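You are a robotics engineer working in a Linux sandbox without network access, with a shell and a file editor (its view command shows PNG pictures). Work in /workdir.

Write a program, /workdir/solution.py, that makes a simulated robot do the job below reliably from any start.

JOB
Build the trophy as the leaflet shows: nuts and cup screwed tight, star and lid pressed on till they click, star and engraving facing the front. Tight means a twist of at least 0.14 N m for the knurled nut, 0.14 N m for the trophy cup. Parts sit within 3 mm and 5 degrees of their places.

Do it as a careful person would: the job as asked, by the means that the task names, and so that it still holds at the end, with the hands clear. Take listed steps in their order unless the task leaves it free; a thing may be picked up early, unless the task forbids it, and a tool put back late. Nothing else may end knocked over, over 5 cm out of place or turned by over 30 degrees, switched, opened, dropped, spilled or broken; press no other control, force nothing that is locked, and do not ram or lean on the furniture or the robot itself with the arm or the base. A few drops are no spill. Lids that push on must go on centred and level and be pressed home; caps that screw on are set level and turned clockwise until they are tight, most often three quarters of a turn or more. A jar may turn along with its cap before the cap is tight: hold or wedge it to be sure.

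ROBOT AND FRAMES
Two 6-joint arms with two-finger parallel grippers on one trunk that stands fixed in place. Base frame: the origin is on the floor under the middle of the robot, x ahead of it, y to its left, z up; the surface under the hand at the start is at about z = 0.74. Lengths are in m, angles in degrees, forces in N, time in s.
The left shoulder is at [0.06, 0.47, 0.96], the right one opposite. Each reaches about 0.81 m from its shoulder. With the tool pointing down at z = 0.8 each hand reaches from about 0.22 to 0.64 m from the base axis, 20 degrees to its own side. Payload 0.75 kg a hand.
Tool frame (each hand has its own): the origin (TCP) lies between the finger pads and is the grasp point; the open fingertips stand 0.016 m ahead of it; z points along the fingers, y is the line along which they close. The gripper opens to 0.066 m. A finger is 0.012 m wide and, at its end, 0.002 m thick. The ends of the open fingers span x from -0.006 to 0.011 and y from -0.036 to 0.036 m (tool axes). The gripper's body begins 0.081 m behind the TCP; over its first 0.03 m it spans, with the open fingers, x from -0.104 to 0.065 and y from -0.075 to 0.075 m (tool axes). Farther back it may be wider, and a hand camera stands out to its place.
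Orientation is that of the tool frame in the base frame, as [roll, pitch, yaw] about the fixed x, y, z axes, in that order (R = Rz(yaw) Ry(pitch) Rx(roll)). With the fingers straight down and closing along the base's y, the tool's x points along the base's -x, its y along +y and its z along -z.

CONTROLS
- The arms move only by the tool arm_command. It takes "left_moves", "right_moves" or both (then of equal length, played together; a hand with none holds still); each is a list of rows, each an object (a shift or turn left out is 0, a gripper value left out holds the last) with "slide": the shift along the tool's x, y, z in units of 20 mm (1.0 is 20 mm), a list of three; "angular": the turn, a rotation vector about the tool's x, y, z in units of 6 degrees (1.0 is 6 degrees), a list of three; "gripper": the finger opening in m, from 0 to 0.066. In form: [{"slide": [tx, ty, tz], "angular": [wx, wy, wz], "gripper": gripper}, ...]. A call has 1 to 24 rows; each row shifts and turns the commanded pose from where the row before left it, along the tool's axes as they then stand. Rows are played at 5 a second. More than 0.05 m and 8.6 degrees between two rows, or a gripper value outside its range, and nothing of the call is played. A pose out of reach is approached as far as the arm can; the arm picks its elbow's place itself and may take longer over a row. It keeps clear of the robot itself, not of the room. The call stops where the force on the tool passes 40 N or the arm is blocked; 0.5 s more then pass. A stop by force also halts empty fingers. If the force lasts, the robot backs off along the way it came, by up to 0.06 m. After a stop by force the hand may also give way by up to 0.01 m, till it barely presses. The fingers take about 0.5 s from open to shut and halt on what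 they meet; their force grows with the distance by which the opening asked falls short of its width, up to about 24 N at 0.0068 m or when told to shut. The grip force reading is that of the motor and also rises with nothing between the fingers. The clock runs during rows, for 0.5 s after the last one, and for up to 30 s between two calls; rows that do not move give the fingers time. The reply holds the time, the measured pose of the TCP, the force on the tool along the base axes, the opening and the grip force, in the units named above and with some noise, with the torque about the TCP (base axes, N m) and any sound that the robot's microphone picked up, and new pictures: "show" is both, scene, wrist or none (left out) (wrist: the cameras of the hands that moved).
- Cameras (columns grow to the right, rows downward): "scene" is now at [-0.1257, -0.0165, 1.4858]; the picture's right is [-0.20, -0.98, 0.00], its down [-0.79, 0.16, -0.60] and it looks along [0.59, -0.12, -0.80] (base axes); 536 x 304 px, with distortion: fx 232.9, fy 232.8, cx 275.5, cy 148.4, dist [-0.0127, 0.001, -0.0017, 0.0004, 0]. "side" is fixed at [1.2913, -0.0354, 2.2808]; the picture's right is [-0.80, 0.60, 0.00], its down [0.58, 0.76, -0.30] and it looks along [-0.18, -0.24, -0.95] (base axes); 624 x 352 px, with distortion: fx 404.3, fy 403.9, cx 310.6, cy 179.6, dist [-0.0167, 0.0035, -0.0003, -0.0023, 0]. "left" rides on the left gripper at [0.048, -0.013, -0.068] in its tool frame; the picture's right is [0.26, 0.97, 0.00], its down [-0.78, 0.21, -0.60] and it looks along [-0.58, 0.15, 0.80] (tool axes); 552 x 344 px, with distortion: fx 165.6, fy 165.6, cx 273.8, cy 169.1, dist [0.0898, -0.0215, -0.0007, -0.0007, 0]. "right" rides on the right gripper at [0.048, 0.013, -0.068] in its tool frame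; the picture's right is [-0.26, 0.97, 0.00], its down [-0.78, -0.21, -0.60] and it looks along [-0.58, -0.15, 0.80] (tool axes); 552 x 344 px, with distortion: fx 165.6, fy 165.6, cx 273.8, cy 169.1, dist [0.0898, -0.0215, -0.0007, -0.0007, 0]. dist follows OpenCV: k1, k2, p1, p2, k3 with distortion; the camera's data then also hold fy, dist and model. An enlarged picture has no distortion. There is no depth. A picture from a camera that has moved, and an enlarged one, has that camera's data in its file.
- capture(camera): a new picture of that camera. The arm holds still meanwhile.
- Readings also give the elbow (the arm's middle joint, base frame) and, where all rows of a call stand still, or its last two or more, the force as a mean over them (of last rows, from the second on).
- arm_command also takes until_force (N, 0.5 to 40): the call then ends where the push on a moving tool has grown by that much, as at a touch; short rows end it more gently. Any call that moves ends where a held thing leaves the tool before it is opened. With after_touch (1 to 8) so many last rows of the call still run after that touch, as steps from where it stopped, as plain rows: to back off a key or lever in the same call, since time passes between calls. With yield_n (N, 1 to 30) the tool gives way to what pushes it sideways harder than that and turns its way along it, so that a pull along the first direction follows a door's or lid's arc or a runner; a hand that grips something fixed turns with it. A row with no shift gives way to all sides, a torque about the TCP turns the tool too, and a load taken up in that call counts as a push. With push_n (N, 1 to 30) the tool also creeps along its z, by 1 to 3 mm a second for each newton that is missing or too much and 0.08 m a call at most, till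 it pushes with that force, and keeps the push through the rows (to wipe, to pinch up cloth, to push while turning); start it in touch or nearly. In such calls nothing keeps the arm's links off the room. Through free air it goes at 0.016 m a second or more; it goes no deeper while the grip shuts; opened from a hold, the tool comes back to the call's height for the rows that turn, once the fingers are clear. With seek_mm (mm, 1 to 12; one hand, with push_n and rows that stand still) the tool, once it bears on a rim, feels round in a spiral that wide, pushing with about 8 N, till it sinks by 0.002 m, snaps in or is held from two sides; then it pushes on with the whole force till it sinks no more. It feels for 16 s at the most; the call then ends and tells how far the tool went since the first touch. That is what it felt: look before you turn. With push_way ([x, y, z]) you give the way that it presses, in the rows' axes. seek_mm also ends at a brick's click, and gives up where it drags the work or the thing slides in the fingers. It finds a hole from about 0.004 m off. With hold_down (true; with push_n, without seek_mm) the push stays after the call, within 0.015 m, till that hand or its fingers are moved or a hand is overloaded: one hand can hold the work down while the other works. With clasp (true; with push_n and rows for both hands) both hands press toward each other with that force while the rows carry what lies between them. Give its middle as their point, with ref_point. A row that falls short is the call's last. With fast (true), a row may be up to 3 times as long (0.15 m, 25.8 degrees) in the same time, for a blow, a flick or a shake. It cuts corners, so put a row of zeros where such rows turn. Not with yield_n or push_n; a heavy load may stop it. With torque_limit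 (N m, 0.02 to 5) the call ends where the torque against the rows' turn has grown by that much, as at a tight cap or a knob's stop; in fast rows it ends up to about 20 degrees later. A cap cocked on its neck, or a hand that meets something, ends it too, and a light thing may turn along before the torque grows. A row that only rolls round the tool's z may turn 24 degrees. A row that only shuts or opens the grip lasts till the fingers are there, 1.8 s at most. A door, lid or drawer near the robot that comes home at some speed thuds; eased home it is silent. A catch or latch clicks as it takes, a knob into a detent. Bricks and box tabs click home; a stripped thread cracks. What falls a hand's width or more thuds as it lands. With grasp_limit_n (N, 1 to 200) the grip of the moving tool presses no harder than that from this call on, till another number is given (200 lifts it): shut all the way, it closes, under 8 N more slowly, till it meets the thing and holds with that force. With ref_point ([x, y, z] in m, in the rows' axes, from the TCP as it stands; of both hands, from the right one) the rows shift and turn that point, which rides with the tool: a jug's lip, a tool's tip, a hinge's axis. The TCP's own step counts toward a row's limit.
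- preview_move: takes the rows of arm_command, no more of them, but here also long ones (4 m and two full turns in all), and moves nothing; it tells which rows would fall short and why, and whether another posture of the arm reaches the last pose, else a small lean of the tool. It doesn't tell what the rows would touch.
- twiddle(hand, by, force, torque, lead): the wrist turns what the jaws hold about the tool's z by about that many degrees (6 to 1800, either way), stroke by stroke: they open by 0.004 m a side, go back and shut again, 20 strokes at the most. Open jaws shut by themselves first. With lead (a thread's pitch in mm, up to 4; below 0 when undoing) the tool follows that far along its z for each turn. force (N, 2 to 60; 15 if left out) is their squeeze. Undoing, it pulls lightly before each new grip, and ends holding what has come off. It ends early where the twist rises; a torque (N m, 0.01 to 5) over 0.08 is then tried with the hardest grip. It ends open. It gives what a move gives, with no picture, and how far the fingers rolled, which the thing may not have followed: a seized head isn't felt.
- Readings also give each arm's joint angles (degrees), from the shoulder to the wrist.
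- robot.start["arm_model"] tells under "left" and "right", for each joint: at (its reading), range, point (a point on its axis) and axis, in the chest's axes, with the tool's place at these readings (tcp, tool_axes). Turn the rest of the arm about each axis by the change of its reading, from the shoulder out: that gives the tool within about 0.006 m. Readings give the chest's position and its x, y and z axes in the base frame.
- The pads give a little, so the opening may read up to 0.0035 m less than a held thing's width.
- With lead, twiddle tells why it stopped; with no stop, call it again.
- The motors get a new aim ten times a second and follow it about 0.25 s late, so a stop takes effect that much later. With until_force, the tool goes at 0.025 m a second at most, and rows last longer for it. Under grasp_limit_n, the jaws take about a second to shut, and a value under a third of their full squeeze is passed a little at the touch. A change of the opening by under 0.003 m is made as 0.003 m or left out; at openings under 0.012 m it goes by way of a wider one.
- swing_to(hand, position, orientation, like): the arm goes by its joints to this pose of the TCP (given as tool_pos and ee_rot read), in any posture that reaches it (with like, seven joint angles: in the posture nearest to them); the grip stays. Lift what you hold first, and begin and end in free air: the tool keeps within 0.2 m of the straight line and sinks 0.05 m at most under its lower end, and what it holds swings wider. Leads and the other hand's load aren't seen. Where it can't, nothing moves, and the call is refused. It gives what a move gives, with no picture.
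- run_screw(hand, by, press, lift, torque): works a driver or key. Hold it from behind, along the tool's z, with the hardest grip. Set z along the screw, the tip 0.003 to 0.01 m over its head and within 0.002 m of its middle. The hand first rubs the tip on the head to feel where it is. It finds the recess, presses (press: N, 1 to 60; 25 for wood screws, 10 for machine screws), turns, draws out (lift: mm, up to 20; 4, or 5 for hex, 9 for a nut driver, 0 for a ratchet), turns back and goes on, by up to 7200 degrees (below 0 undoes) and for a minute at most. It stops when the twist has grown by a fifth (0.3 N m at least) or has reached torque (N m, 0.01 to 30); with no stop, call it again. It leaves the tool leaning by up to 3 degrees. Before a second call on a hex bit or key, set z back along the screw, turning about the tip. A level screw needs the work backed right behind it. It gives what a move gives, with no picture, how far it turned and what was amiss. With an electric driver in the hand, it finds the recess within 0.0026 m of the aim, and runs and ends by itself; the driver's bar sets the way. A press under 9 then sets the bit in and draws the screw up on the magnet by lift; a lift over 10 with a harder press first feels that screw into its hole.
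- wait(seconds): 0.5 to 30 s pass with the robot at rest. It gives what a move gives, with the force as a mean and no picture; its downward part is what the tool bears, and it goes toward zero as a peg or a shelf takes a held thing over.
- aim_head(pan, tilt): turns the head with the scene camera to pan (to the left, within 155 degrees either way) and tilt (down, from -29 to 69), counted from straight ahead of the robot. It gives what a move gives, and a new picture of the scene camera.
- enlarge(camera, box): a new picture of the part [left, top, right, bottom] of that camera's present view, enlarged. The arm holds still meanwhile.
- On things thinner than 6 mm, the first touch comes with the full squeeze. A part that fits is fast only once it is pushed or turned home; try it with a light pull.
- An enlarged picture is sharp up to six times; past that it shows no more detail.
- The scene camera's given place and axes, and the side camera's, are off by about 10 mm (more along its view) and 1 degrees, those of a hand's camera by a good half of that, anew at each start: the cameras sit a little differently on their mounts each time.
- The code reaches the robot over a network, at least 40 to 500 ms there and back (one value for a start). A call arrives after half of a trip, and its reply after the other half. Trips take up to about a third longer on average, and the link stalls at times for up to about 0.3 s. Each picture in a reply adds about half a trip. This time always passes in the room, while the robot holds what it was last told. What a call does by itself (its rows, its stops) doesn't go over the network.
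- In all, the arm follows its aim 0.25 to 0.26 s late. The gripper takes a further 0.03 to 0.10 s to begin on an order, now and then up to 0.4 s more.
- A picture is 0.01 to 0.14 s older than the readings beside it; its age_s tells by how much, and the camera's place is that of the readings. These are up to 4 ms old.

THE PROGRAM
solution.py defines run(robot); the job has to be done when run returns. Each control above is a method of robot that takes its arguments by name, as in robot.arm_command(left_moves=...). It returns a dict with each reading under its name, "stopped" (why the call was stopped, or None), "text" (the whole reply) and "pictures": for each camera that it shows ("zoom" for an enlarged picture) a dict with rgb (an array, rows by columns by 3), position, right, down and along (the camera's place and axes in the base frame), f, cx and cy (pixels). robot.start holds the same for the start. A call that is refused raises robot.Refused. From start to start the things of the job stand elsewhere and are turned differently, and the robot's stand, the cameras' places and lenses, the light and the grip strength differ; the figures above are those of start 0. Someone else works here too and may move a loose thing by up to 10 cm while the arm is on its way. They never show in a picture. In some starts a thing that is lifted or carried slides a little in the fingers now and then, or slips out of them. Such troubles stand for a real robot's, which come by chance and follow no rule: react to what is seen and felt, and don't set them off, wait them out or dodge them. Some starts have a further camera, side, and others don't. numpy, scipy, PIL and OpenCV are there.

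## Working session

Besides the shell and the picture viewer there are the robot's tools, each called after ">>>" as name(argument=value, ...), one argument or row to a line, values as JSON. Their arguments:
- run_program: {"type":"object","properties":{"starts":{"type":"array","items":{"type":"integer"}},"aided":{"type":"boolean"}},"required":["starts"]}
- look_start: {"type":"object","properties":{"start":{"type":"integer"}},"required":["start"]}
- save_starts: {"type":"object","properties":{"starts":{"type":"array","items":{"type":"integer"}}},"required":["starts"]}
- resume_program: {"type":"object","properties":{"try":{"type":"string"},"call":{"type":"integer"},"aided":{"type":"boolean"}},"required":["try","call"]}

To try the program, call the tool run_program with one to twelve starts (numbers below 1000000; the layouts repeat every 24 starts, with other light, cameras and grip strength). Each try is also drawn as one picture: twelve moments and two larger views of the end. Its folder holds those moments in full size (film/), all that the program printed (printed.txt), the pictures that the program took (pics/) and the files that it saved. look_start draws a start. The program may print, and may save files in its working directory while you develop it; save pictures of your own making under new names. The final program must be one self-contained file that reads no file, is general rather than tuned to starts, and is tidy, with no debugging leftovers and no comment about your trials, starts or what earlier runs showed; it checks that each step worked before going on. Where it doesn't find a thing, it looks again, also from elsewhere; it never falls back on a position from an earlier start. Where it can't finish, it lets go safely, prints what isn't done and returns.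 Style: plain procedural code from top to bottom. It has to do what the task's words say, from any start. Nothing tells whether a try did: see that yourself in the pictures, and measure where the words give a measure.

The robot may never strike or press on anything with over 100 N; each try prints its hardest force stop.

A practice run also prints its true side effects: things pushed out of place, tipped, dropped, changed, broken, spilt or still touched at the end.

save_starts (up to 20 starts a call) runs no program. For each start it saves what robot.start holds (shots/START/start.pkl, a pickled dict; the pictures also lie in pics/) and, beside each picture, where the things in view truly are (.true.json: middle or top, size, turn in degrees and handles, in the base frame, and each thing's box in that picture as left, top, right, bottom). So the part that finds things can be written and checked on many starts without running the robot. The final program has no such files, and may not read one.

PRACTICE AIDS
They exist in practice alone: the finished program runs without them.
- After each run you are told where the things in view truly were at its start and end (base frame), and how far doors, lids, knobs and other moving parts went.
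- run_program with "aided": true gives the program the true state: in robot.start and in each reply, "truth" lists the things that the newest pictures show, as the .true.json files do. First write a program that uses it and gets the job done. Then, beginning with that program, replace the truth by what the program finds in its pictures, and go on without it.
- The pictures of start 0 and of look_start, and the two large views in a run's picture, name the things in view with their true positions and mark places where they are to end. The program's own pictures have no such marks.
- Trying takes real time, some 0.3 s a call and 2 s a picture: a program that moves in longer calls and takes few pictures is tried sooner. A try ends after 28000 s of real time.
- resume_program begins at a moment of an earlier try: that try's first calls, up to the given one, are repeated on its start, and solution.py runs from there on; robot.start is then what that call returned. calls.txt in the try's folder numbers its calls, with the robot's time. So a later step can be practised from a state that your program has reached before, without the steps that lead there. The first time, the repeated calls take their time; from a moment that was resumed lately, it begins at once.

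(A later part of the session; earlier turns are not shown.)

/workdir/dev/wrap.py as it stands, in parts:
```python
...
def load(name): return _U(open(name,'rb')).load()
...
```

```bash
cd /workdir; cat src/j_hands.py src/k_job.py; cat dev/wrap.py dev/x2.py dev/x3.py mk.sh
```

```text
# ---------------------------------------------------------------- handling

def travel(job, arm, end, opening=None):
    """Takes the arm to these joint angles by a clear way, setting the opening as it goes."""
    corners = route(job, arm, end, max(arm['width'], opening or 0))
    if corners is None:
        return False
    arm['trim'] = arm['trim'] / 2
    return follow(job, arm, eased(arm['q'], joint_steps(arm, corners, 0.036)) + [end], opening)


def park(job, arm):
    if not arm['parked']:
        rest = pose([0.28, 0.52 * SIDE[arm['hand']], 1.05], np.diag([-1, 1, -1]))
        arm['parked'] = travel(job, arm, solve_joints(arm, rest)[0])
    return arm['parked']


def go_to(job, arm, tool, opening=None):
    """Parks the other arm and takes this one to the pose."""
    q = joints_for(arm, tool)
    return (joint_room(q) > -3 * DEG and all(park(job, other) for other in job['arms'] if other is not arm)
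            and travel(job, arm, q, opening))


def pick(job, move):
    """Comes to the part, measures it from close by, grips it and lifts it; tells whether it is in the hand."""
    arm, part, opening = move['arm'], move['part'], move['opening']
    for _ in range(3):
        if not go_to(job, arm, backed(part['T'] @ move['grip']), opening):
            return False
        views = look(job, arm, [corners_of(part, 0.045)])
        if not locate(job, views, part):
            part['state'] = 'lost'
            return False
        tool = part['T'] @ move['grip']
        if np.linalg.norm(difference(backed(tool), tool_now(arm)) * np.r_[1, 1, 1, 0.1, 0.1, 0.1]) < 0.008:
            break
    part['in hand'] = inverse(move['grip'])
    if not take_hold(job, arm, part, tool, move['width'], opening):
        return False
    glide(job, arm, shifted(tool_now(arm), LIFT * UP))
    return still_held(job, arm)


def take_hold(job, arm, part, tool, width, opening, **options):
    """Goes in from the backed pose and shuts the fingers on the part; backs out again if they miss it."""
    glide(job, arm, backed(tool, 12 * MM))
    settle(job, arm, backed(tool, 12 * MM), PAD, tolerance(1.2, 1.5, 1.5), 3)
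    glide(job, arm, tool, 4 * MM, False)
    settle(job, arm, tool, PAD, tolerance(1.3, 1.3, 2), 3, False)
    part['in hand'] = inverse(tool_now(arm)) @ part['T']
    part['width'] = set_grip(job, arm, 0, **options)
    if not -6 * MM < part['width'] - width < 2 * MM or part['width'] < MM:
        set_grip(job, arm, opening)
        glide(job, arm, backed(tool))
        return False
    part['in hand'][1, 3] -= apply(part['in hand'], apply(inverse(part['T']) @ tool, PAD))[1]
    arm['held'], part['state'] = part, 'held'
    return True


def still_held(job, arm):
    part = arm['held']
    if arm['width'] < max(part['width'] - 5 * MM, part['width'] / 2):
        arm['held'], part['state'] = None, 'lost'
    return arm['held'] is not None


def let_go(job, arm, T, state):
    """Opens the fingers and draws the hand back from the part, which now rests at pose T."""
    part, tool = arm['held'], tool_now(arm)
    part['T'], part['state'], arm['held'] = T, state, None
    follow(job, arm, [arm['q']], free=False)
    set_grip(job, arm, wider(part['width'] + 2 * MM))
    glide(job, arm, backed(tool))


def carry(job, arm, T):
    """Carries the held part to pose T; tells whether it got there and is still in the hand."""
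    return go_to(job, arm, T @ inverse(arm['held']['in hand'])) and still_held(job, arm)


def height_over(arm, seat):
    """How far the held part is above its seat, which is a pose of the tool."""
    return -miss_at(arm, seat, arm['held']['spot'])[2]


def bear_down(job, arm, seat, force, offset=np.zeros(3)):
    """Pushes the held part straight down, at the height where it is, and steers it over the seat."""
    tool = shifted(seat, offset + height_over(arm, seat) * UP)
    steer(job, arm, tool, arm['held']['spot'], tolerance(0.7, 1.5, 1.3), False, np.r_[-force * UP, 0, 0, 0])
    return height_over(arm, seat)


def lower(job, arm, seat):
    """Lowers the held part to its seat, centres it just above and lets it bear lightly; gives the height left."""
    spot = arm['held']['spot']
    if height_over(arm, seat) > 8 * MM:
        glide(job, arm, shifted(seat, 4 * MM * UP), 5 * MM, False)
    settle(job, arm, shifted(seat, 2.5 * MM * UP), spot, tolerance(0.9, 2, 1.3), 4, False)
    steer(job, arm, seat, spot, tolerance(0.6, 1, 1.3), False)
    return bear_down(job, arm, seat, 2) if height_over(arm, seat) > 0.7 * MM else height_over(arm, seat)


def seat_for(arm, T):
    """The pose of the tool that puts the held part at pose T; the part's lowest point is the spot to steer."""
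    part = arm['held']
    corners = apply(T, SOLIDS[part['name']]['corners'])
    lowest = corners[corners[:, 2] < corners[:, 2].min() + 0.5 * MM].mean(0)
    part['spot'] = apply(part['in hand'] @ inverse(T), lowest)
    return T @ inverse(part['in hand'])


def set_down(job, arm, T):
    """Sets the part down at pose T on the mat."""
    part = arm['held']
    if not carry(job, arm, shifted(T, LIFT * UP)):
        return False
    part['T'] = tool_now(arm) @ part['in hand']
    views = look(job, arm, [np.vstack([corners_of(part, 0.01), corners_of(dict(part, T=T), 0.03)])])
    measure_held(job, arm, views, 1.5 * MM)
    lower(job, arm, seat_for(arm, T))
    let_go(job, arm, T, 'loose')
    return True


def aim_at(job, arm, goal, turn):
    """Looks at the held part over its place; gives the pose of the tool in which the part would sit there."""
    part, support = arm['held'], goal['support']
    part['T'] = tool_now(arm) @ part['in hand']
    mouth = goal_pose(goal)[:3, 3] + goal['entry'] * UP
    close = np.vstack([corners_of(part, 6 * MM), mouth - 0.015 * UP])
    views = look(job, arm, [np.vstack([close, corners_of(job['base'], 0.03)]), close])
    if not measure_held(job, arm, views[1:], 1.5 * MM):
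        return None
    if support is not job['base']:
        fit = fit_solid(views, SOLIDS[support['name']], support['T'], spread([0.7 * MM, 0.7 * MM, 0.4 * MM], 0.3 * DEG),
                        bodies_of(job, support) + held_body(arm))
        support['T'] = fit['T'] if fit['share'] > 0.5 else support['T']
    return seat_for(arm, goal_pose(goal) @ turn)


def enter(job, arm, seat, entry):
    """Lowers the part from just over the mouth and feels round if it lands on the rim; tells whether it went in."""
    spot = arm['held']['spot']
    settle(job, arm, shifted(seat, (entry + 5 * MM) * UP), spot, tolerance(0.8, 2, 1.2))
    for level in entry + np.array([2, -1]) * MM:
        steer(job, arm, shifted(seat, level * UP), spot, tolerance(0.6, 1.5, 1.3), level > entry)
    for k in range(10):
        if height_over(arm, seat) < entry - 2.5 * MM:
            return True
        bear_down(job, arm, seat, 3, 0.8 * MM * max(k - 1, 0) ** 0.5 * np.array([np.cos(2.4 * k), np.sin(2.4 * k), 0]))
    return height_over(arm, seat) < entry - 2.5 * MM


def thread_on(job, arm, goal, turn):
    """Brings the held part over its place and lowers it till it has entered; gives the tool's pose at the seat."""
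    over = (goal['entry'] + 12 * MM) * UP
    if not carry(job, arm, shifted(goal_pose(goal) @ turn, over)):
        return None
    for _ in range(6):
        seat = aim_at(job, arm, goal, turn)
        if seat is None or not still_held(job, arm):
            return None
        near = np.linalg.norm(miss_at(arm, seat, arm['held']['spot']) * np.r_[1, 1, 0, 0.08, 0.08, 0.08]) < 6 * MM
        if near and enter(job, arm, seat, goal['entry']):
            return seat
        glide(job, arm, shifted(seat, over), 5 * MM)
    return None


# ---------------------------------------------------------------- the job
# The leaflet's steps: part, what it goes on, its places there (mm), how far above them it enters (mm), its finish.

STEPS = [('star', 'base', [(14, 0, 30)], 8, 'press'),
         ('foot', 'base', [(14, -56, 30), (14, 56, 30)], 107.5, 'rest'),
         ('tall column', 'base', [(14, -56, 42), (14, 56, 42)], 95.5, 'rest'),
         ('plate', 'base', [(-39, 0, 30)], 8, 'rest'),
         ('deck', 'base', [(14, 0, 112)], 25.5, 'rest'),
         ('nut', 'base', [(14, -56, 126), (14, 56, 126)], 11.5, 'screw'),
         ('riser', 'deck', [(0, 0, 14)], 64, 'rest'),
         ('short column', 'deck', [(0, 0, 28)], 50, 'rest'),
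         ('collar', 'deck', [(0, 0, 60)], 18, 'rest'),
         ('cup', 'deck', [(0, 0, 68)], 10, 'screw'),
         ('lid', 'cup', [(0, 0, 60.3)], 5.7, 'press')]


def new_job(robot):
    names = ['base'] + [name for name, _, places, _, _ in STEPS for _ in places]
    parts = [{'name': name, 'state': 'lost', 'T': None} for name in names]
    goals = [{'name': name, 'support': parts[names.index(support)], 'offset': pose(np.array(place) * MM),
              'entry': entry * MM, 'finish': finish, 'part': None, 'done': False}
             for name, support, places, entry, finish in STEPS for place in places]
    return {'robot': robot, 'arms': [new_arm(robot.start, hand) for hand in SIDE], 'parts': parts, 'base': parts[0],
            'goals': goals, 'fixtures': [], 'clicks': 0}


def take_in(job, view, parts):
    """Looks for these parts in the view and notes where they are."""
    known = [body for body in bodies_of(job) if all(body[1] is not part['T'] for part in parts)]
    waiting = list(parts)
    for found in find_parts(view, [part['name'] for part in parts], known):
        alike = [part for part in waiting if part['name'] == found['name']]
        part = min(alike, key=lambda p: 1 if p['state'] == 'lost' else np.linalg.norm((p['T'] - found['T'])[:3, 3]))
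        part['T'], part['state'] = found['T'], 'loose'
        waiting = [other for other in waiting if other is not part]


def survey(job):
    """Looks over the table with the head camera and notes where the loose parts are."""
    view = survey_view(job) if all(park(job, arm) for arm in job['arms']) else None
    if view is None:
        return None
    if job['base']['state'] == 'lost':
        leaflet = find_leaflet(view)
        job['fixtures'] = [(leaflet, np.eye(4))] if leaflet else []
    take_in(job, view, [part for part in job['parts'] if part['state'] in ('loose', 'lost')])
    return view


def leaning(position, heading, lean):
    return pose(position, spin(2, heading * DEG) @ spin(1, -lean * DEG) @ np.diag([-1, 1, -1]))


def calibrate(job, arm):
    """Measures the hand camera's mount and the errors of the arm's readings; gives the views of the base."""
    base, side, views = job['base'], SIDE[arm['hand']], []
    for k, (x, y, z, heading, lean) in enumerate(((-0.14, 0.15, 0.21, -35, 15), (-0.09, 0.17, 0.17, -70, 30),
                                                  (-0.17, 0.10, 0.16, -10, 25))):
        if go_to(job, arm, leaning(base['T'][:3, 3] + [x, side * y, z], side * heading, lean)):
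            if 'measured' not in arm and measure_mount(job, arm):
                arm['measured'] = True
            set_grip(job, arm, OPEN)
            if not views:
                look(job, arm, [corners_of(base, 0.15)], [body for body in bodies_of(job) if body[1] is not None][1:])
            views += [view for view in look(job, arm, [corners_of(base, 0.06)], []) if view['sure']]
    return views if 'measured' in arm else []


def prepare(job):
    for arm in job['arms']:
        reset_aim(job, arm)
    view = survey(job)
    if view is None or job['base']['state'] == 'lost':
        return False
    views = []
    for arm in job['arms']:
        arm['stand'] = view['stand']
        views.append(calibrate(job, arm))
    if not all(views):
        return False
    base = job['base']
    base['T'] = pose(base['T'][:3, 3] * [1, 1, 0], least_turn(base['T'][:3, 2], UP) @ base['T'][:3, :3])
    base['T'] = fit_solid(views[0] + views[1], SOLIDS['base'], base['T'],
                          spread([2 * MM, 2 * MM, 0.1 * MM], [0.02 * DEG, 0.02 * DEG, DEG]), bodies_of(job, base))['T']
    base['state'] = 'placed'
    return True


# ---- dev wrapper (not part of the final program)
import pickle, time, os, sys, traceback
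np.set_printoptions(precision=2, suppress=True, linewidth=200)
DEV={'n':0,'t0':time.time(),'clock':0,'k':0,'job':None,'log':[],'truth':None,'draw':True}
def d6(A,B):
    d=difference(A,B); return np.r_[d[:3]*1000,d[3:]/DEG].round(1)
def say(*a): print('%4d %5.0f %5.0f'%(DEV['n'],DEV['clock'],time.time()-DEV['t0']),*a,flush=True)
class Spy:
    def __init__(s,robot): s.robot=robot; s.start=robot.start; s.Refused=robot.Refused
    def __getattr__(s,name):
        f=getattr(s.robot,name)
        def call(**kw):
            r=f(**kw); DEV['n']+=1; DEV['clock']=r.get('clock',DEV['clock'])
            if r.get('truth'): DEV['truth']=r['truth']
            DEV['log'].append((DEV['n'],name,kw,{k:v for k,v in r.items() if k not in('pictures','truth')}))
            extra=[l for l in r['text'].split('\n') if l.strip() and not l.startswith(('left_','right_','clock','chest','head pan','left joints allow','right joints allow'))]
            if extra and name not in('enlarge','capture','aim_head'): say('TEXT',' | '.join(extra)[:400])
            if r.get('stopped'): say('STOPPED',r['stopped'])
            for k in r:
                if 'sound' in k or 'heard' in k: say('SOUND',k,r[k])
            return r
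        return call
def strip(job): return {k:v for k,v in job.items() if k!='robot'}
class _P(pickle.Pickler):
    def persistent_id(s,o):
        for k,v in SOLIDS.items():
            if o is v: return k
class _U(pickle.Unpickler):
    def persistent_load(s,k): return SOLIDS[k]
def dump(obj,name):
    with open(name,'wb') as f: _P(f).dump(obj)
def load(name): return _U(open(name,'rb')).load()
def save(job,tag,extra=None):
    dump((strip(job),extra,DEV['n']),'state_%04d_%s.pkl'%(DEV['n'],tag.replace(' ','_')))
def resume(robot,path):
    job,extra,DEV['n']=load(path); job['robot']=Spy(robot); return job,extra
def overlay(views,items,tag):
    ims=[]
    for v in views:
        im=v['rgb'].copy()
        for rows_of,col in items:
            rows,T=rows_of(v)
            for u in (project(v,apply(T,rows[:,:3])) if len(rows) else []): cv2.circle(im,tuple(int(x) for x in u.clip(-999,9999)*16),9,col,-1,cv2.LINE_AA,4)
        cv2.putText(im,'%d %s'%(DEV['n'],tag),(4,14),0,.45,(255,255,255),3,cv2.LINE_AA); cv2.putText(im,'%d %s'%(DEV['n'],tag),(4,14),0,.45,(0,0,0),1,cv2.LINE_AA); ims.append(im)
    for im in ims:
        DEV['k']+=1; cv2.imwrite('o_%04d_%03d.jpg'%(DEV['n'],DEV['k']),im[:,:,::-1],[1,88])
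def light(views): return [{k:(cv2.imencode('.png',x)[1] if k=='rgb' else x) for k,x in v.items() if k not in('colour','red','lines','screens')} for v in views]
_register=register
def register(views,bodies,steady,cov,pivot,tries):
    t=time.time(); f=_register(views,bodies,steady,cov,pivot,tries)
    say('   reg sh%.2f n%d su%.0f'%(f['share'],f['count'],f['surprise']),'corr',d6(f['correction']@pose(pivot),pose(pivot)),'sd',(np.sqrt(np.diag(f['covariance']))[:3]*1000).round(2),'tries',tries,'t%.1f'%(time.time()-t))
    DEV['reg']=(bodies,steady)
    if not DEV.get('infit') or f['share']<.45: overlay([corrected(v,f['correction']) for v in views],[(lambda v:(landmarks(v,bodies,steady),np.eye(4)),(0,255,255))],'reg %.2f'%f['share'])
    return f
_fit_solid=fit_solid
def fit_solid(views,solid,T,cov,others=(),tries=0):
    t=time.time(); f=_fit_solid(views,solid,T,cov,others,tries)
    if sys._getframe(1).f_code.co_name!='best_guess':
        name=[k for k,v in SOLIDS.items() if v is solid][0]; who=sys._getframe(1).f_code.co_name; M=pose(solid['middle'])
        say('   fit',who,name,'sh%.2f n%d su%.0f'%(f['share'],f['count'],f['surprise']),'moved',d6(f['T']@M,T@M),'at',(f['T'][:3,3]*1000).round(1),'tilt %.1f'%(tilt_of(f['T'])/DEG),'t%.1f'%(time.time()-t))
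        items=[(lambda v:(visible_edges(v,solid,f['T'],others),f['T']),(0,255,0))]
        if 'reg' in DEV: items.insert(0,(lambda v:(landmarks(v,DEV['reg'][0]+[(solid,f['T'])]*(who=='measure_held'),DEV['reg'][1]),np.eye(4)),(0,255,255)))
        overlay(views,items,'%s %s %.2f'%(who,name,f['share']))
    return f
_look=look
def look(job,arm,framings,steady=None):
    DEV['infit']=steady is None; pre=pickle.dumps(None); views=_look(job,arm,framings,steady); DEV['infit']=False
    dump((strip(job),arm['hand'],light(views),DEV['truth']),'look_%04d.pkl'%DEV['n']); return views
def traced(name,show=lambda a,r:''):
    f=globals()[name]
    def g(*a,**k):
        n=DEV['n']; t=time.time(); r=f(*a,**k); say(' ',name,'calls',DEV['n']-n,'t%.0f'%(time.time()-t),show(a,r)); return r
    globals()[name]=g
def describe(arm,tool):
    z=tool[:3,2]; q=joints_for(arm,tool)/DEG
    return 'az%d ln%d%s'%(np.degrees(np.arctan2(z[1],z[0])),np.degrees(np.arccos(-z[2])),' UP' if tool[2,0]>0.05 else '')+' q'+str(q.round().astype(int).tolist()).replace(' ','')
traced('settle',lambda a,r:'%s left %s'%(r,d6(tool_now(a[1])@pose(a[3]),a[2]@pose(a[3]))))
traced('glide',lambda a,r:'left %s'%d6(tool_now(a[1]),a[2]))
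traced('travel',lambda a,r:'%s %s left %s'%(a[1]['hand'],r,d6(tool_now(a[1]),tool_at(a[1],a[2]))))
traced('bear_down',lambda a,r:'F%d at %s w %s'%(a[3],(-miss_at(a[1],a[2],a[1]['held']['spot'])*np.r_[1e3,1e3,1e3,1/DEG,1/DEG,1/DEG]).round(1),a[1]['wrench']))
traced('enter',lambda a,r:'%s at %s'%(r,(-miss_at(a[1],a[2],a[1]['held']['spot'])*np.r_[1e3,1e3,1e3,1/DEG,1/DEG,1/DEG]).round(1)))
traced('lower',lambda a,r:'at %s'%((-miss_at(a[1],a[2],a[1]['held']['spot'])*np.r_[1e3,1e3,1e3,1/DEG,1/DEG,1/DEG]).round(1)))
traced('set_grip',lambda a,r:'%.1f -> %.1f'%(a[2]*1000,r*1000))
traced('measure_mount',lambda a,r:'%s %s'%(r,d6(a[1]['mount'],a[1]['given_mount'])))
traced('survey',lambda a,r:' '.join(p['name'] for p in a[0]['parts'] if p['state']=='lost'))
traced('plan_move',lambda a,m:'NONE' if m is None else '== %s %s %.1f h%d %s -> %s %s'%(m['part']['name'],m['arm']['hand'],m['cost'],apply(m['grip'],PAD)[2]*1000,describe(m['arm'],m['part']['T']@m['grip']),describe(m['arm'],m['rest']@m['turn']@m['grip']),'' if m['goal'] else 'RELAY'))
def guarded(body):
    def run(robot):
        try: body(robot)
        except Exception: traceback.print_exc(file=sys.stdout)
        finally: pickle.dump(DEV['log'],open('calls.pkl','wb')); say('end')
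    return run
def bring(job,name):
    for n in range(5):
        goals=[g for g in job['goals'] if g['name']==name and not g['done']]
        m=plan_move(job,[p for p in job['parts'] if p['name']==name and p['state']=='loose'],goals)
        if not pick(job,m): say('pick failed'); survey(job); continue
        say('in hand',d6(m['part']['in hand'],inverse(m['grip'])))
        if m['goal']: return m
        set_down(job,m['arm'],m['rest']@m['turn'])
@guarded
def run(robot):
    job,_=resume(robot,'/workdir/runs/012_start2/state_0038_prepared.pkl')
    for a in job['arms']: a['trim']=np.zeros((2,6)); reset_aim(job,a)
    m=bring(job,'star'); arm=m['arm']; save(job,'lifted',m)
    seat=thread_on(job,arm,m['goal'],m['turn']); save(job,'entered',(m,seat))
    say('in hand',d6(m['part']['in hand'],inverse(m['grip'])))
    for F in (3,6,9,12,15,18,21,24,28,32,20,10):
        bear_down(job,arm,seat,F)
        J=joint_slopes(arm,arm['q'],tool_now(arm)[:3,3])
        say('     lag',(arm['aim']-arm['q']-lags(arm,arm['q']).mean(0))/DEG,'tau',J.T@arm['wrench'],job['clicks'])
    aim_at(job,arm,m['goal'],m['turn'])
    let_go(job,arm,goal_pose(m['goal'])@m['turn'],'placed'); v=look(job,arm,[corners_of(m['part'],.03)]); locate(job,v,m['part']); m['goal']['done']=True; save(job,'star')
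    say([t for t in DEV['truth'] if 'star' in t['name']])
@guarded
def run(robot):
    job,m=resume(robot,'/workdir/runs/013_start2/state_0054_lifted.pkl'); arm=m['arm']
    for a in job['arms']: a['trim']=np.zeros((2,6)); reset_aim(job,a)
    goal=m['goal']
    carry(job,arm,shifted(goal_pose(goal)@m['turn'],50*MM*UP))
    T0=tool_now(arm); rng=np.random.default_rng(0); spot=m['part']['in hand'][:3,3]
    for k in range(9):
        tool=nudged(T0,np.r_[rng.normal(0,2,3)*MM,rng.normal(0,1,3)*DEG],T0[:3,3]); out=[]
        for i in range(3):
            steer(job,arm,tool,spot,tolerance(.6,2.5,1.3)); out.append((-miss_at(arm,tool,spot)[:3]/MM).round(1))
        out.append((miss_at(arm,tool,spot)[3:]/DEG).round(1)); out.append('|')
        for i in range(4):
            tool=shifted(tool,-2.5*MM*UP); steer(job,arm,tool,spot,tolerance(.6,1.5,1.3),False); out.append((-miss_at(arm,tool,spot)[:3]/MM).round(1))
        say(*out)
        glide(job,arm,shifted(T0,8*MM*UP))
    print(arm['trim']/DEG)
#!/bin/bash
cd /workdir; cat src/*.py dev/wrap.py "$@" > solution.py; python3 -m py_compile solution.py && wc -l solution.py
```

```bash
cd /workdir; ls pics runs start0/pics; ls runs/021_start2 | head -80; cat dev/truth.py; python3 -c "
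import json
d=json.load(open('shots/2/pics/000_scene.true.json')) if True else 0
print(json.dumps(d)[:5000])
"
```

```text
pics:

runs:
002_start0
003_start0
004_start0
005_start0
006_start0
007_start0
007_start1
007_start2
007_start3
008_start2
008_start9
009_start11
010_start0
010_start1
010_start10
010_start11
010_start12
010_start13
010_start3
010_start4
010_start5
010_start6
010_start7
010_start8
011_start0
012_start2
013_start2
014_start2
015_start2
016_start2
017_start2
018_start2
019_start14
019_start2
019_start9
020_start2
021_start2

start0/pics:
000_left.json
000_left.png
000_right.json
000_right.png
000_scene.json
000_scene.png
000_side.json
000_side.png
calls.pkl
calls.txt
film
film.png
look_0044.pkl
look_0052.pkl
look_0083.pkl
look_0087.pkl
o_0044_001.jpg
o_0052_002.jpg
o_0083_003.jpg
o_0087_004.jpg
pics
printed.txt
solution.py
state_0048_lifted.pkl
state_0069_entered.pkl
state_0087_star.pkl
import json,glob
def things(s):
    th={}
    for f in glob.glob(f'/workdir/shots/{s}/pics/*.true.json'):
        for t in json.load(open(f))['things']:
            k=(t['name'],tuple(t['centre']))
            if k not in th: th[k]=t
    return [th[k] for k in sorted(th)]
{"time_s": 0.0, "things": [{"name": "wide column foot", "centre": [0.485, 0.141, 0.758], "size": [0.046, 0.044, 0.012], "yaw": -177.0, "tilt": 0, "foot_top_z": [0.752, 0.764], "box": [253, 141, 263, 150]}, {"name": "tall column", "centre": [0.564, -0.138, 0.787], "size": [0.034, 0.032, 0.07], "yaw": -19.0, "tilt": 0, "foot_top_z": [0.752, 0.822], "box": [316, 123, 326, 139]}, {"name": "wide column foot", "centre": [0.653, -0.117, 0.758], "size": [0.046, 0.044, 0.012], "yaw": 136.0, "tilt": 0, "foot_top_z": [0.752, 0.764], "box": [310, 118, 320, 126]}, {"name": "tall column", "centre": [0.371, 0.02, 0.775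], "size": [0.034, 0.032, 0.07], "yaw": 55.0, "tilt": 0, "foot_top_z": [0.74, 0.81], "box": [279, 158, 288, 175]}, {"name": "upper deck", "centre": [0.64, 0.275, 0.799], "size": [0.156, 0.052, 0.078], "yaw": -90.0, "tilt": 0, "foot_top_z": [0.76, 0.838], "box": [217, 114, 249, 124]}, {"name": "small riser", "centre": [0.354, -0.313, 0.747], "size": [0.036, 0.034, 0.014], "yaw": 4.0, "tilt": 0, "foot_top_z": [0.74, 0.754], "box": [361, 175, 371, 184]}, {"name": "short column", "centre": [0.43, -0.186, 0.768], "size": [0.026, 0.025, 0.032], "yaw": 136.0, "tilt": 0, "foot_top_z": [0.752, 0.784], "box": [330, 153, 338, 164]}, {"name": "flat collar", "centre": [0.437, -0.425, 0.756], "size": [0.038, 0.036, 0.008], "yaw": -36.0, "tilt": 0, "foot_top_z": [0.752, 0.76], "box": [385, 158, 396, 167]}, {"name": "engraved plate", "centre": [0.545, 0.285, 0.768], "size": [0.08, 0.004, 0.032], "yaw": -90.0, "tilt": 0, "foot_top_z": [0.752, 0.784], "box": [219, 129, 233, 134]}, {"name": "knurled nut", "centre": [0.443, 0.202, 0.758], "size": [0.024, 0.023, 0.013], "yaw": -22.0, "tilt": 0, "foot_top_z": [0.752, 0.765], "box": [239, 148, 245, 155]}, {"name": "knurled nut", "centre": [0.45, -0.265, 0.758], "size": [0.024, 0.023, 0.013], "yaw": -90.0, "tilt": 0, "foot_top_z": [0.752, 0.765], "box": [348, 154, 355, 160]}, {"name": "star ornament", "centre": [0.352, 0.231, 0.749], "size": [0.04, 0.025, 0.061], "yaw": -128.0, "tilt": 100, "foot_top_z": [0.731, 0.767], "box": [226, 163, 239, 176]}, {"name": "trophy cup", "centre": [0.625, -0.238, 0.776], "size": [0.054, 0.054, 0.066], "yaw": -163.0, "tilt": 78, "foot_top_z": [0.742, 0.809], "box": [337, 120, 347, 132]}, {"name": "trophy lid", "centre": [0.645, -0.325, 0.771], "size": [0.056, 0.055, 0.039], "yaw": -90.0, "tilt": 0, "foot_top_z":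 [0.752, 0.791], "box": [354, 121, 362, 130]}, {"name": "trophy base", "centre": [0.51, -0.015, 0.821], "size": [0.17, 0.11, 0.137], "yaw": -90.0, "tilt": 0, "foot_top_z": [0.752, 0.889], "box": [273, 118, 313, 154]}]}
```

View /workdir/start0/pics/000_scene.png

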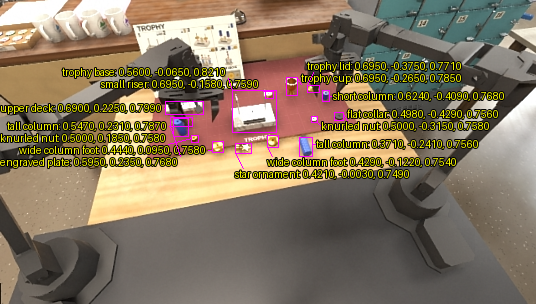

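```bash
cd /workdir; ls runs/002_start0/pics runs/003_start0/pics | head -60; cat runs/021_start2/printed.txt | cut -c1-260; cat runs/021_start2/calls.txt | tail -30 | cut -c1-200
```

```text
runs/002_start0/pics:
000_left.json
000_left.png
000_right.json
000_right.png
000_scene.json
000_scene.png
000_side.json
000_side.png
001_scene.json
001_scene.png
002_zoom.json
002_zoom.png
003_zoom.json
003_zoom.png

runs/003_start0/pics:
000_left.json
000_left.png
000_right.json
000_right.png
000_scene.json
000_scene.png
000_side.json
000_side.png
002_scene.json
002_scene.png
003_zoom.json
003_zoom.png
004_zoom.json
004_zoom.png
005_zoom.json
005_zoom.png
006_zoom.json
006_zoom.png
007_zoom.json
007_zoom.png
008_zoom.json
008_zoom.png
009_zoom.json
009_zoom.png
  40    72     4   plan_move calls 0 t1 == star left 4.7 h7 az-20 ln41 UP q[-50,27,139,138,28,32] -> az-12 ln59 q[-58,57,69,85,37,-113] 
  41    78    10   travel calls 1 t6 right True left [ 0.7  0.1  0.3 -0.1  0.1  0. ]
  43    88    21   travel calls 2 t10 left True left [ 0.3 -0.1 -0.3  0.4  0.1 -0.3]
  44    88    22    reg sh0.96 n28 su2 corr [ 0.3  1.2  0.6  0.3 -0.1  0.2] sd [0.22 0.41 0.57] tries 279 t0.0
  44    88    22    fit locate star sh0.84 n291 su1 moved [ 0.   0.1  0.5  1.3 -2.3 -0.3] at [-278.8  228.2    3.4] tilt 100.9 t0.0
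  45    91    24   glide calls 1 t3 left [-0.5 -0.5 -0.1 -0.1 -0.2 -0.4]
  45    91    24   settle calls 0 t0 True left [-0.5 -0.6 -0.1 -0.1 -0.2 -0.4]
  46    94    27   glide calls 1 t3 left [ 0.4  1.   0.1 -0.1 -0.1 -0.1]
  46    94    27   settle calls 0 t0 True left [ 0.4  1.   0.1 -0.1 -0.1 -0.1]
  47    95    29   set_grip calls 1 t2 0.0 -> 24.4
  48    97    33   glide calls 1 t4 left [-1.1  0.6 -0.2 -0.2  0.   0.3]
  48    97    33 in hand [ 0.3 -0.   0.   0.1 -0.2  0. ]
  50   109    54   travel calls 2 t21 left True left [ 0.9 -2.1  4.8 -0.7 -0.6  0.2]
  52   109    58    reg sh0.81 n551 su1 corr [ 0.4  0.1  0.   0.1 -0.   0.1] sd [0.05 0.08 0.03] tries 100 t0.1
  52   109    58    fit measure_held star sh0.75 n215 su1 moved [ 0.8 -0.1 -1.6 -0.1  0.7  0.1] at [-129.7   -1.5   52.7] tilt 0.6 t0.0
  58   117    71   settle calls 6 t13 True left [ 0.2 -0.2 -0.3  0.1 -0.7  0.3]
  61   121    79   bear_down calls 1 t4 F3 at [-0.3 -0.1  7.6 -0.1  0.7 -0. ] w [ 1.8  -2.6   5.    0.   -0.08  0.23]
  62   122    84   bear_down calls 1 t4 F3 at [-0.3 -0.1  7.6  0.   0.5 -0.2] w [ 1.7  -3.7   5.7   0.08 -0.11  0.24]
  63   124    89   bear_down calls 1 t6 F3 at [-0.2 -0.1  7.5  0.1  0.5 -0.2] w [-3.7   5.4   8.1  -0.01 -0.19  0.02]
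  64   125    94   bear_down calls 1 t4 F3 at [-0.1  0.   7.3  0.1  0.5 -0.2] w [ 1.9  -4.4   5.2  -0.16  0.   -0.13]
  65   126    98   bear_down calls 1 t5 F3 at [-0.3  0.1  7.3 -0.   0.5  0. ] w [ 8.1  -5.5   3.6  -0.32  0.09 -0.35]
  66   127   103   bear_down calls 1 t5 F3 at [ 0.1  0.1  6.6 -0.1  0.5 -0.2] w [ 1.4  -3.2   5.5   0.07 -0.06  0.25]
  67   129   108   bear_down calls 1 t5 F3 at [-0.3  0.3  6.6  0.1  0.2 -0.4] w [ 11.8  -12.4   -0.9   -0.29  -0.05  -0.44]
  68   130   112   bear_down calls 1 t4 F3 at [-0.5 -0.   6.4 -0.1 -0.  -0.5] w [ 2.7  -2.9   4.8   0.08 -0.16  0.22]
  69   131   118   bear_down calls 1 t5 F3 at [-0.1  0.1  3.8 -0.3  0.2 -1.1] w [-1.3   2.8   6.3  -0.13 -0.05 -0.21]
  69   131   118   enter calls 17 t60 True at [-0.1  0.1  3.8 -0.3  0.2 -1.1]
  69   131   118 in hand [ 1.4 -0.   1.2  0.   0.5 -0.2]
  70   132   122   bear_down calls 1 t4 F3 at [-0.1  0.   3.8 -0.4  0.2 -1. ] w [ 6.   -6.3   3.7  -0.15  0.05 -0.15]
  70   132   122      lag [ 0.18  1.54  0.41 -0.31  0.26 -0.14] tau [-0.07 -3.81 -3.8   0.99 -0.56 -0.07] 0
  71   134   127   bear_down calls 1 t5 F6 at [-0.1 -0.1  3.5 -0.7  0.  -1. ] w [ 5.2  -6.3   4.9  -0.22 -0.01 -0.09]
  71   134   127      lag [ 0.2   1.85  0.38 -1.17  0.13  0.79] tau [-0.4  -4.62 -4.22  1.05 -0.47 -0.15] 0
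  72   135   132   bear_down calls 1 t5 F9 at [-0.2 -0.   3.  -0.8  0.  -0.9] w [ 6.3  -7.4   6.   -0.03 -0.38  0.09]
  72   135   132      lag [ 0.18  2.21  0.64 -0.83  0.06  0.24] tau [-0.18 -5.6  -5.07  1.49 -0.09 -0.  ] 0
  73   136   137   bear_down calls 1 t5 F12 at [-0.1 -0.2  2.1 -1.1  0.1 -1. ] w [ 5.1  -3.9   9.9   0.02 -0.27  0.12]
  73   136   137      lag [ 0.13  2.53  0.81 -1.04 -0.39  0.32] tau [ 0.82 -7.46 -5.4   1.54  0.66  0.01] 0
  74   137   141   bear_down calls 1 t4 F15 at [ 0.  -0.2  1.8 -0.9  0.1 -1.1] w [ 4.8  -2.5  12.2  -0.25  0.11 -0.21]
  74   137   141      lag [ 0.17  2.92  0.97 -1.14 -0.03  0.13] tau [ 0.97 -8.77 -5.9   1.49  0.49 -0.14] 0
  75   139   146   bear_down calls 1 t5 F18 at [-0.1 -0.2  1.6 -0.8  0.1 -1.1] w [ 6.2  -1.8  14.3  -0.16  0.02 -0.37]
  75   139   146      lag [-0.19  3.26  1.15 -1.24 -0.2  -0.19] tau [  1.79 -10.12  -6.67   1.91   0.81   0.04] 0
  76   140   151   bear_down calls 1 t4 F21 at [-0.2 -0.3  1.4 -0.7 -0.  -1.3] w [ 4.3   0.4  16.2  -0.12 -0.19 -0.35]
  76   140   151      lag [-0.17  3.63  1.17 -1.78 -0.28  0.02] tau [  1.87 -10.97  -6.64   2.03   1.31   0.11] 0
  77   141   155   bear_down calls 1 t4 F24 at [-0.3 -0.3  1.3 -0.6  0.1 -1.3] w [ 6.3  -4.7  16.7  -0.01 -0.31 -0.1 ]
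  77   141   155      lag [ 0.18  4.    1.42 -1.5  -0.34 -0.31] tau [  0.81 -12.11  -8.29   2.45   0.93   0.1 ] 0
  78   142   160   bear_down calls 1 t5 F28 at [-0.4 -0.3  0.9 -0.8  0.  -1.2] w [ 10.6  -11.2   16.3   -0.07  -0.34   0.08]
  78   142   160      lag [ 0.23  4.4   1.51 -2.3  -0.63  0.37] tau [  0.18 -13.15 -10.37   2.87   0.31  -0.04] 0
  79   144   165 TEXT heard: snap
  79   144   165 SOUND heard snap
  79   144   165   bear_down calls 1 t5 F32 at [-0.4 -0.4 -1.  -1.   0.3 -1.3] w [ 12.4  -11.2   19.1   -0.14  -0.2    0.11]
  79   144   165      lag [ 0.09  4.84  1.67 -2.32 -0.28  0.19] tau [  1.07 -15.14 -11.67   3.05   0.59  -0.14] 0
  80   145   170   bear_down calls 1 t5 F20 at [-0.3 -0.4 -1.1 -0.8  0.2 -1.5] w [ 4.7  -4.7  16.7  -0.07  0.02 -0.2 ]
  80   145   170      lag [ 0.16  3.55  1.08 -1.8  -0.13  0.04] tau [ -0.06 -11.87  -7.94   2.16   0.57   0.03] 0
  81   146   176   bear_down calls 1 t6 F10 at [-0.3 -0.3 -0.9 -0.7  0.1 -1.6] w [ 1.6  -0.5  11.   -0.19  0.11 -0.21]
  81   146   176      lag [ 0.21  2.36  0.7  -0.86  0.05 -0.06] tau [ 0.31 -7.41 -4.46  1.13  0.54 -0.08] 0
  83   146   182    reg sh0.59 n202 su1 corr [ 0.1 -0.2 -0.2 -0.  -0.  -0.1] sd [0.1  0.13 0.11] tries 100 t0.1
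  83   146   182    fit measure_held star sh0.76 n183 su3 moved [ 1.8 -0.6  1.6  0.2 -0.6  0.1] at [-129.3   -0.4   30.4] tilt 0.9 t0.1
  85   150   190   set_grip calls 1 t3 38.4 -> 38.4
  86   152   195   glide calls 1 t4 left [-1.  -0.2  0.  -0.1  0.2  0.1]
  87   152   196    reg sh0.78 n273 su0 corr [0.1 0.1 0.  0.  0.  0.1] sd [0.07 0.07 0.04] tries 100 t0.0
  87   152   196    fit locate star sh0.77 n287 su2 moved [-1.4 -0.1  0.7  0.1  0.   5.1] at [-132.     0.2   30.5] tilt 0.1 t0.0
  87   152   196 [{'name': 'star ornament', 'centre': [0.524, -0.015, 0.813], 'size': [0.04, 0.025, 0.061], 'yaw': 92.0, 'tilt': 0, 'foot_top_z': [0.782, 0.843]}]
  87   152   196 end
58 117.3 s arm_command
59 118.6 s arm_command
60 119.8 s arm_command
61 121.1 s arm_command
62 122.3 s arm_command
63 123.6 s arm_command
64 124.8 s arm_command
65 126.1 s arm_command
66 127.3 s arm_command
67 128.6 s arm_command
68 129.9 s arm_command
69 131.1 s arm_command
70 132.4 s arm_command
71 133.6 s arm_command
72 134.9 s arm_command
73 136.2 s arm_command
74 137.4 s arm_command
75 138.7 s arm_command
76 140.0 s arm_command
77 141.2 s arm_command
78 142.5 s arm_command
79 143.8 s arm_command
80 145.0 s arm_command
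81 146.3 s arm_command
82 146.6 s enlarge
83 147.2 s enlarge
84 148.6 s arm_command
85 149.6 s arm_command
86 152.2 s arm_command
87 152.6 s enlarge
```

View /workdir/runs/003_start0/pics/003_zoom.png

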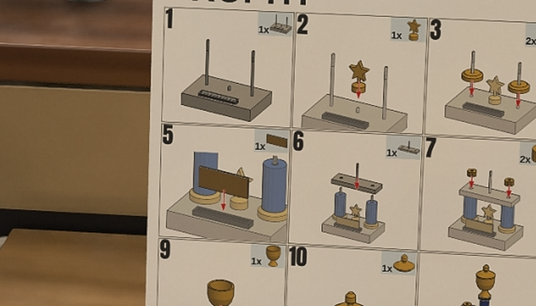

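View /workdir/runs/021_start2/film.png

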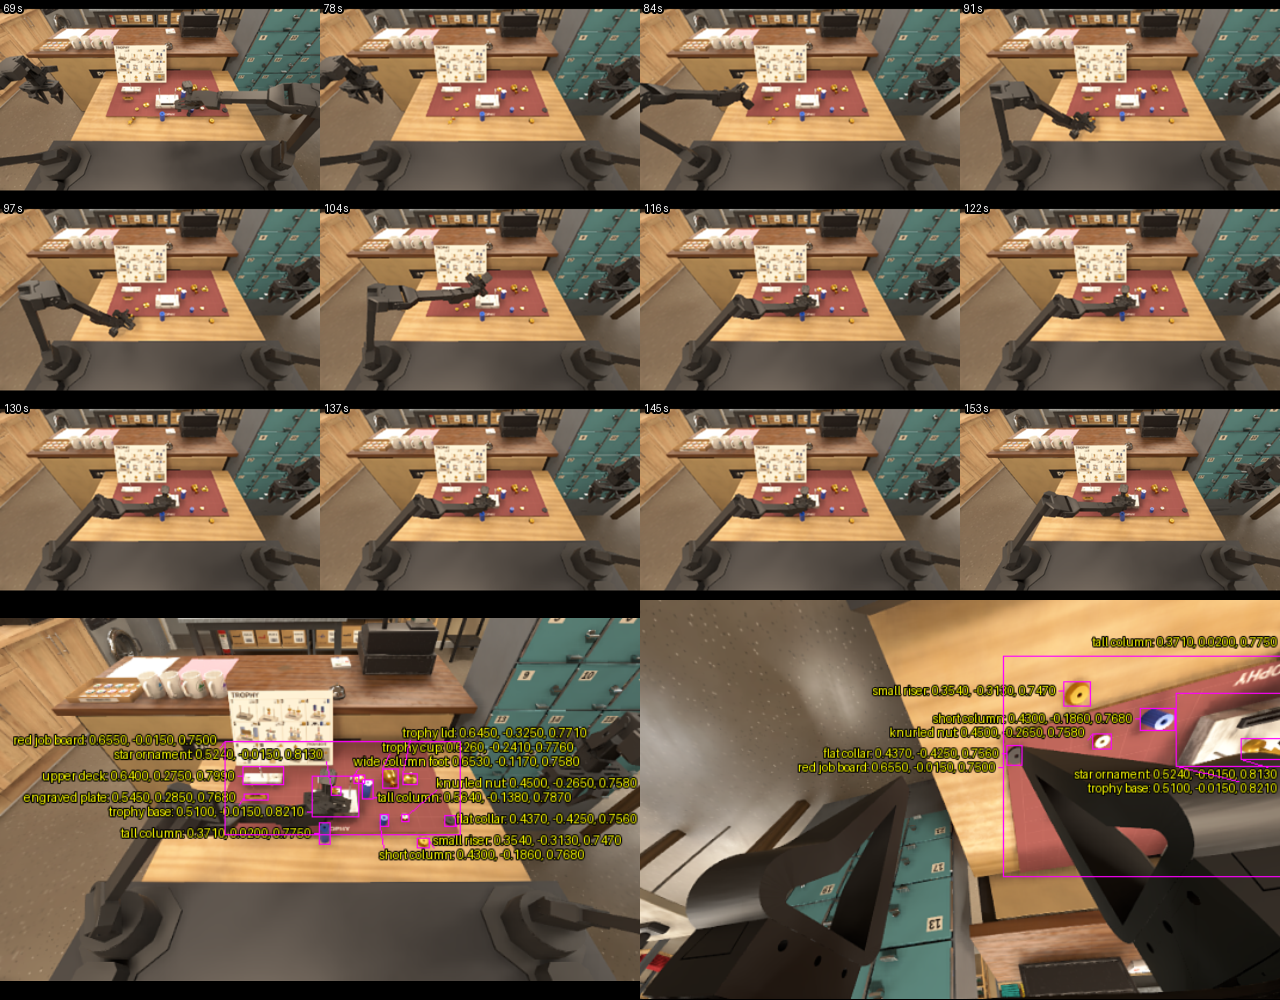

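```bash
cd /workdir; cat dev/ov.py; python3 dev/ov.py 021_start2 0 999 2 1.3
```

```text
import sys,glob,cv2,numpy as np
# usage: ov.py run from to [cols] [scale]
d=glob.glob('/workdir/runs/'+sys.argv[1]+'*')[0]; a,b=int(sys.argv[2]),int(sys.argv[3]); cols=int(sys.argv[4]) if len(sys.argv)>4 else 3; sc=float(sys.argv[5]) if len(sys.argv)>5 else 1
F=[f for f in sorted(glob.glob(d+'/o_*.jpg')) if a<=int(f.split('/')[-1][2:6])<=b]
I=[cv2.resize(cv2.imread(f),(int(552*sc),int(344*sc)),interpolation=cv2.INTER_CUBIC) for f in F][:18]
h,w=I[0].shape[:2]; M=np.zeros((h*-(-len(I)//cols),w*min(cols,len(I)),3),'u1')
for k,i in enumerate(I): M[k//cols*h:k//cols*h+h,k%cols*w:k%cols*w+w]=i
cv2.imwrite('/tmp/m.png',M); print(len(F))
4
```

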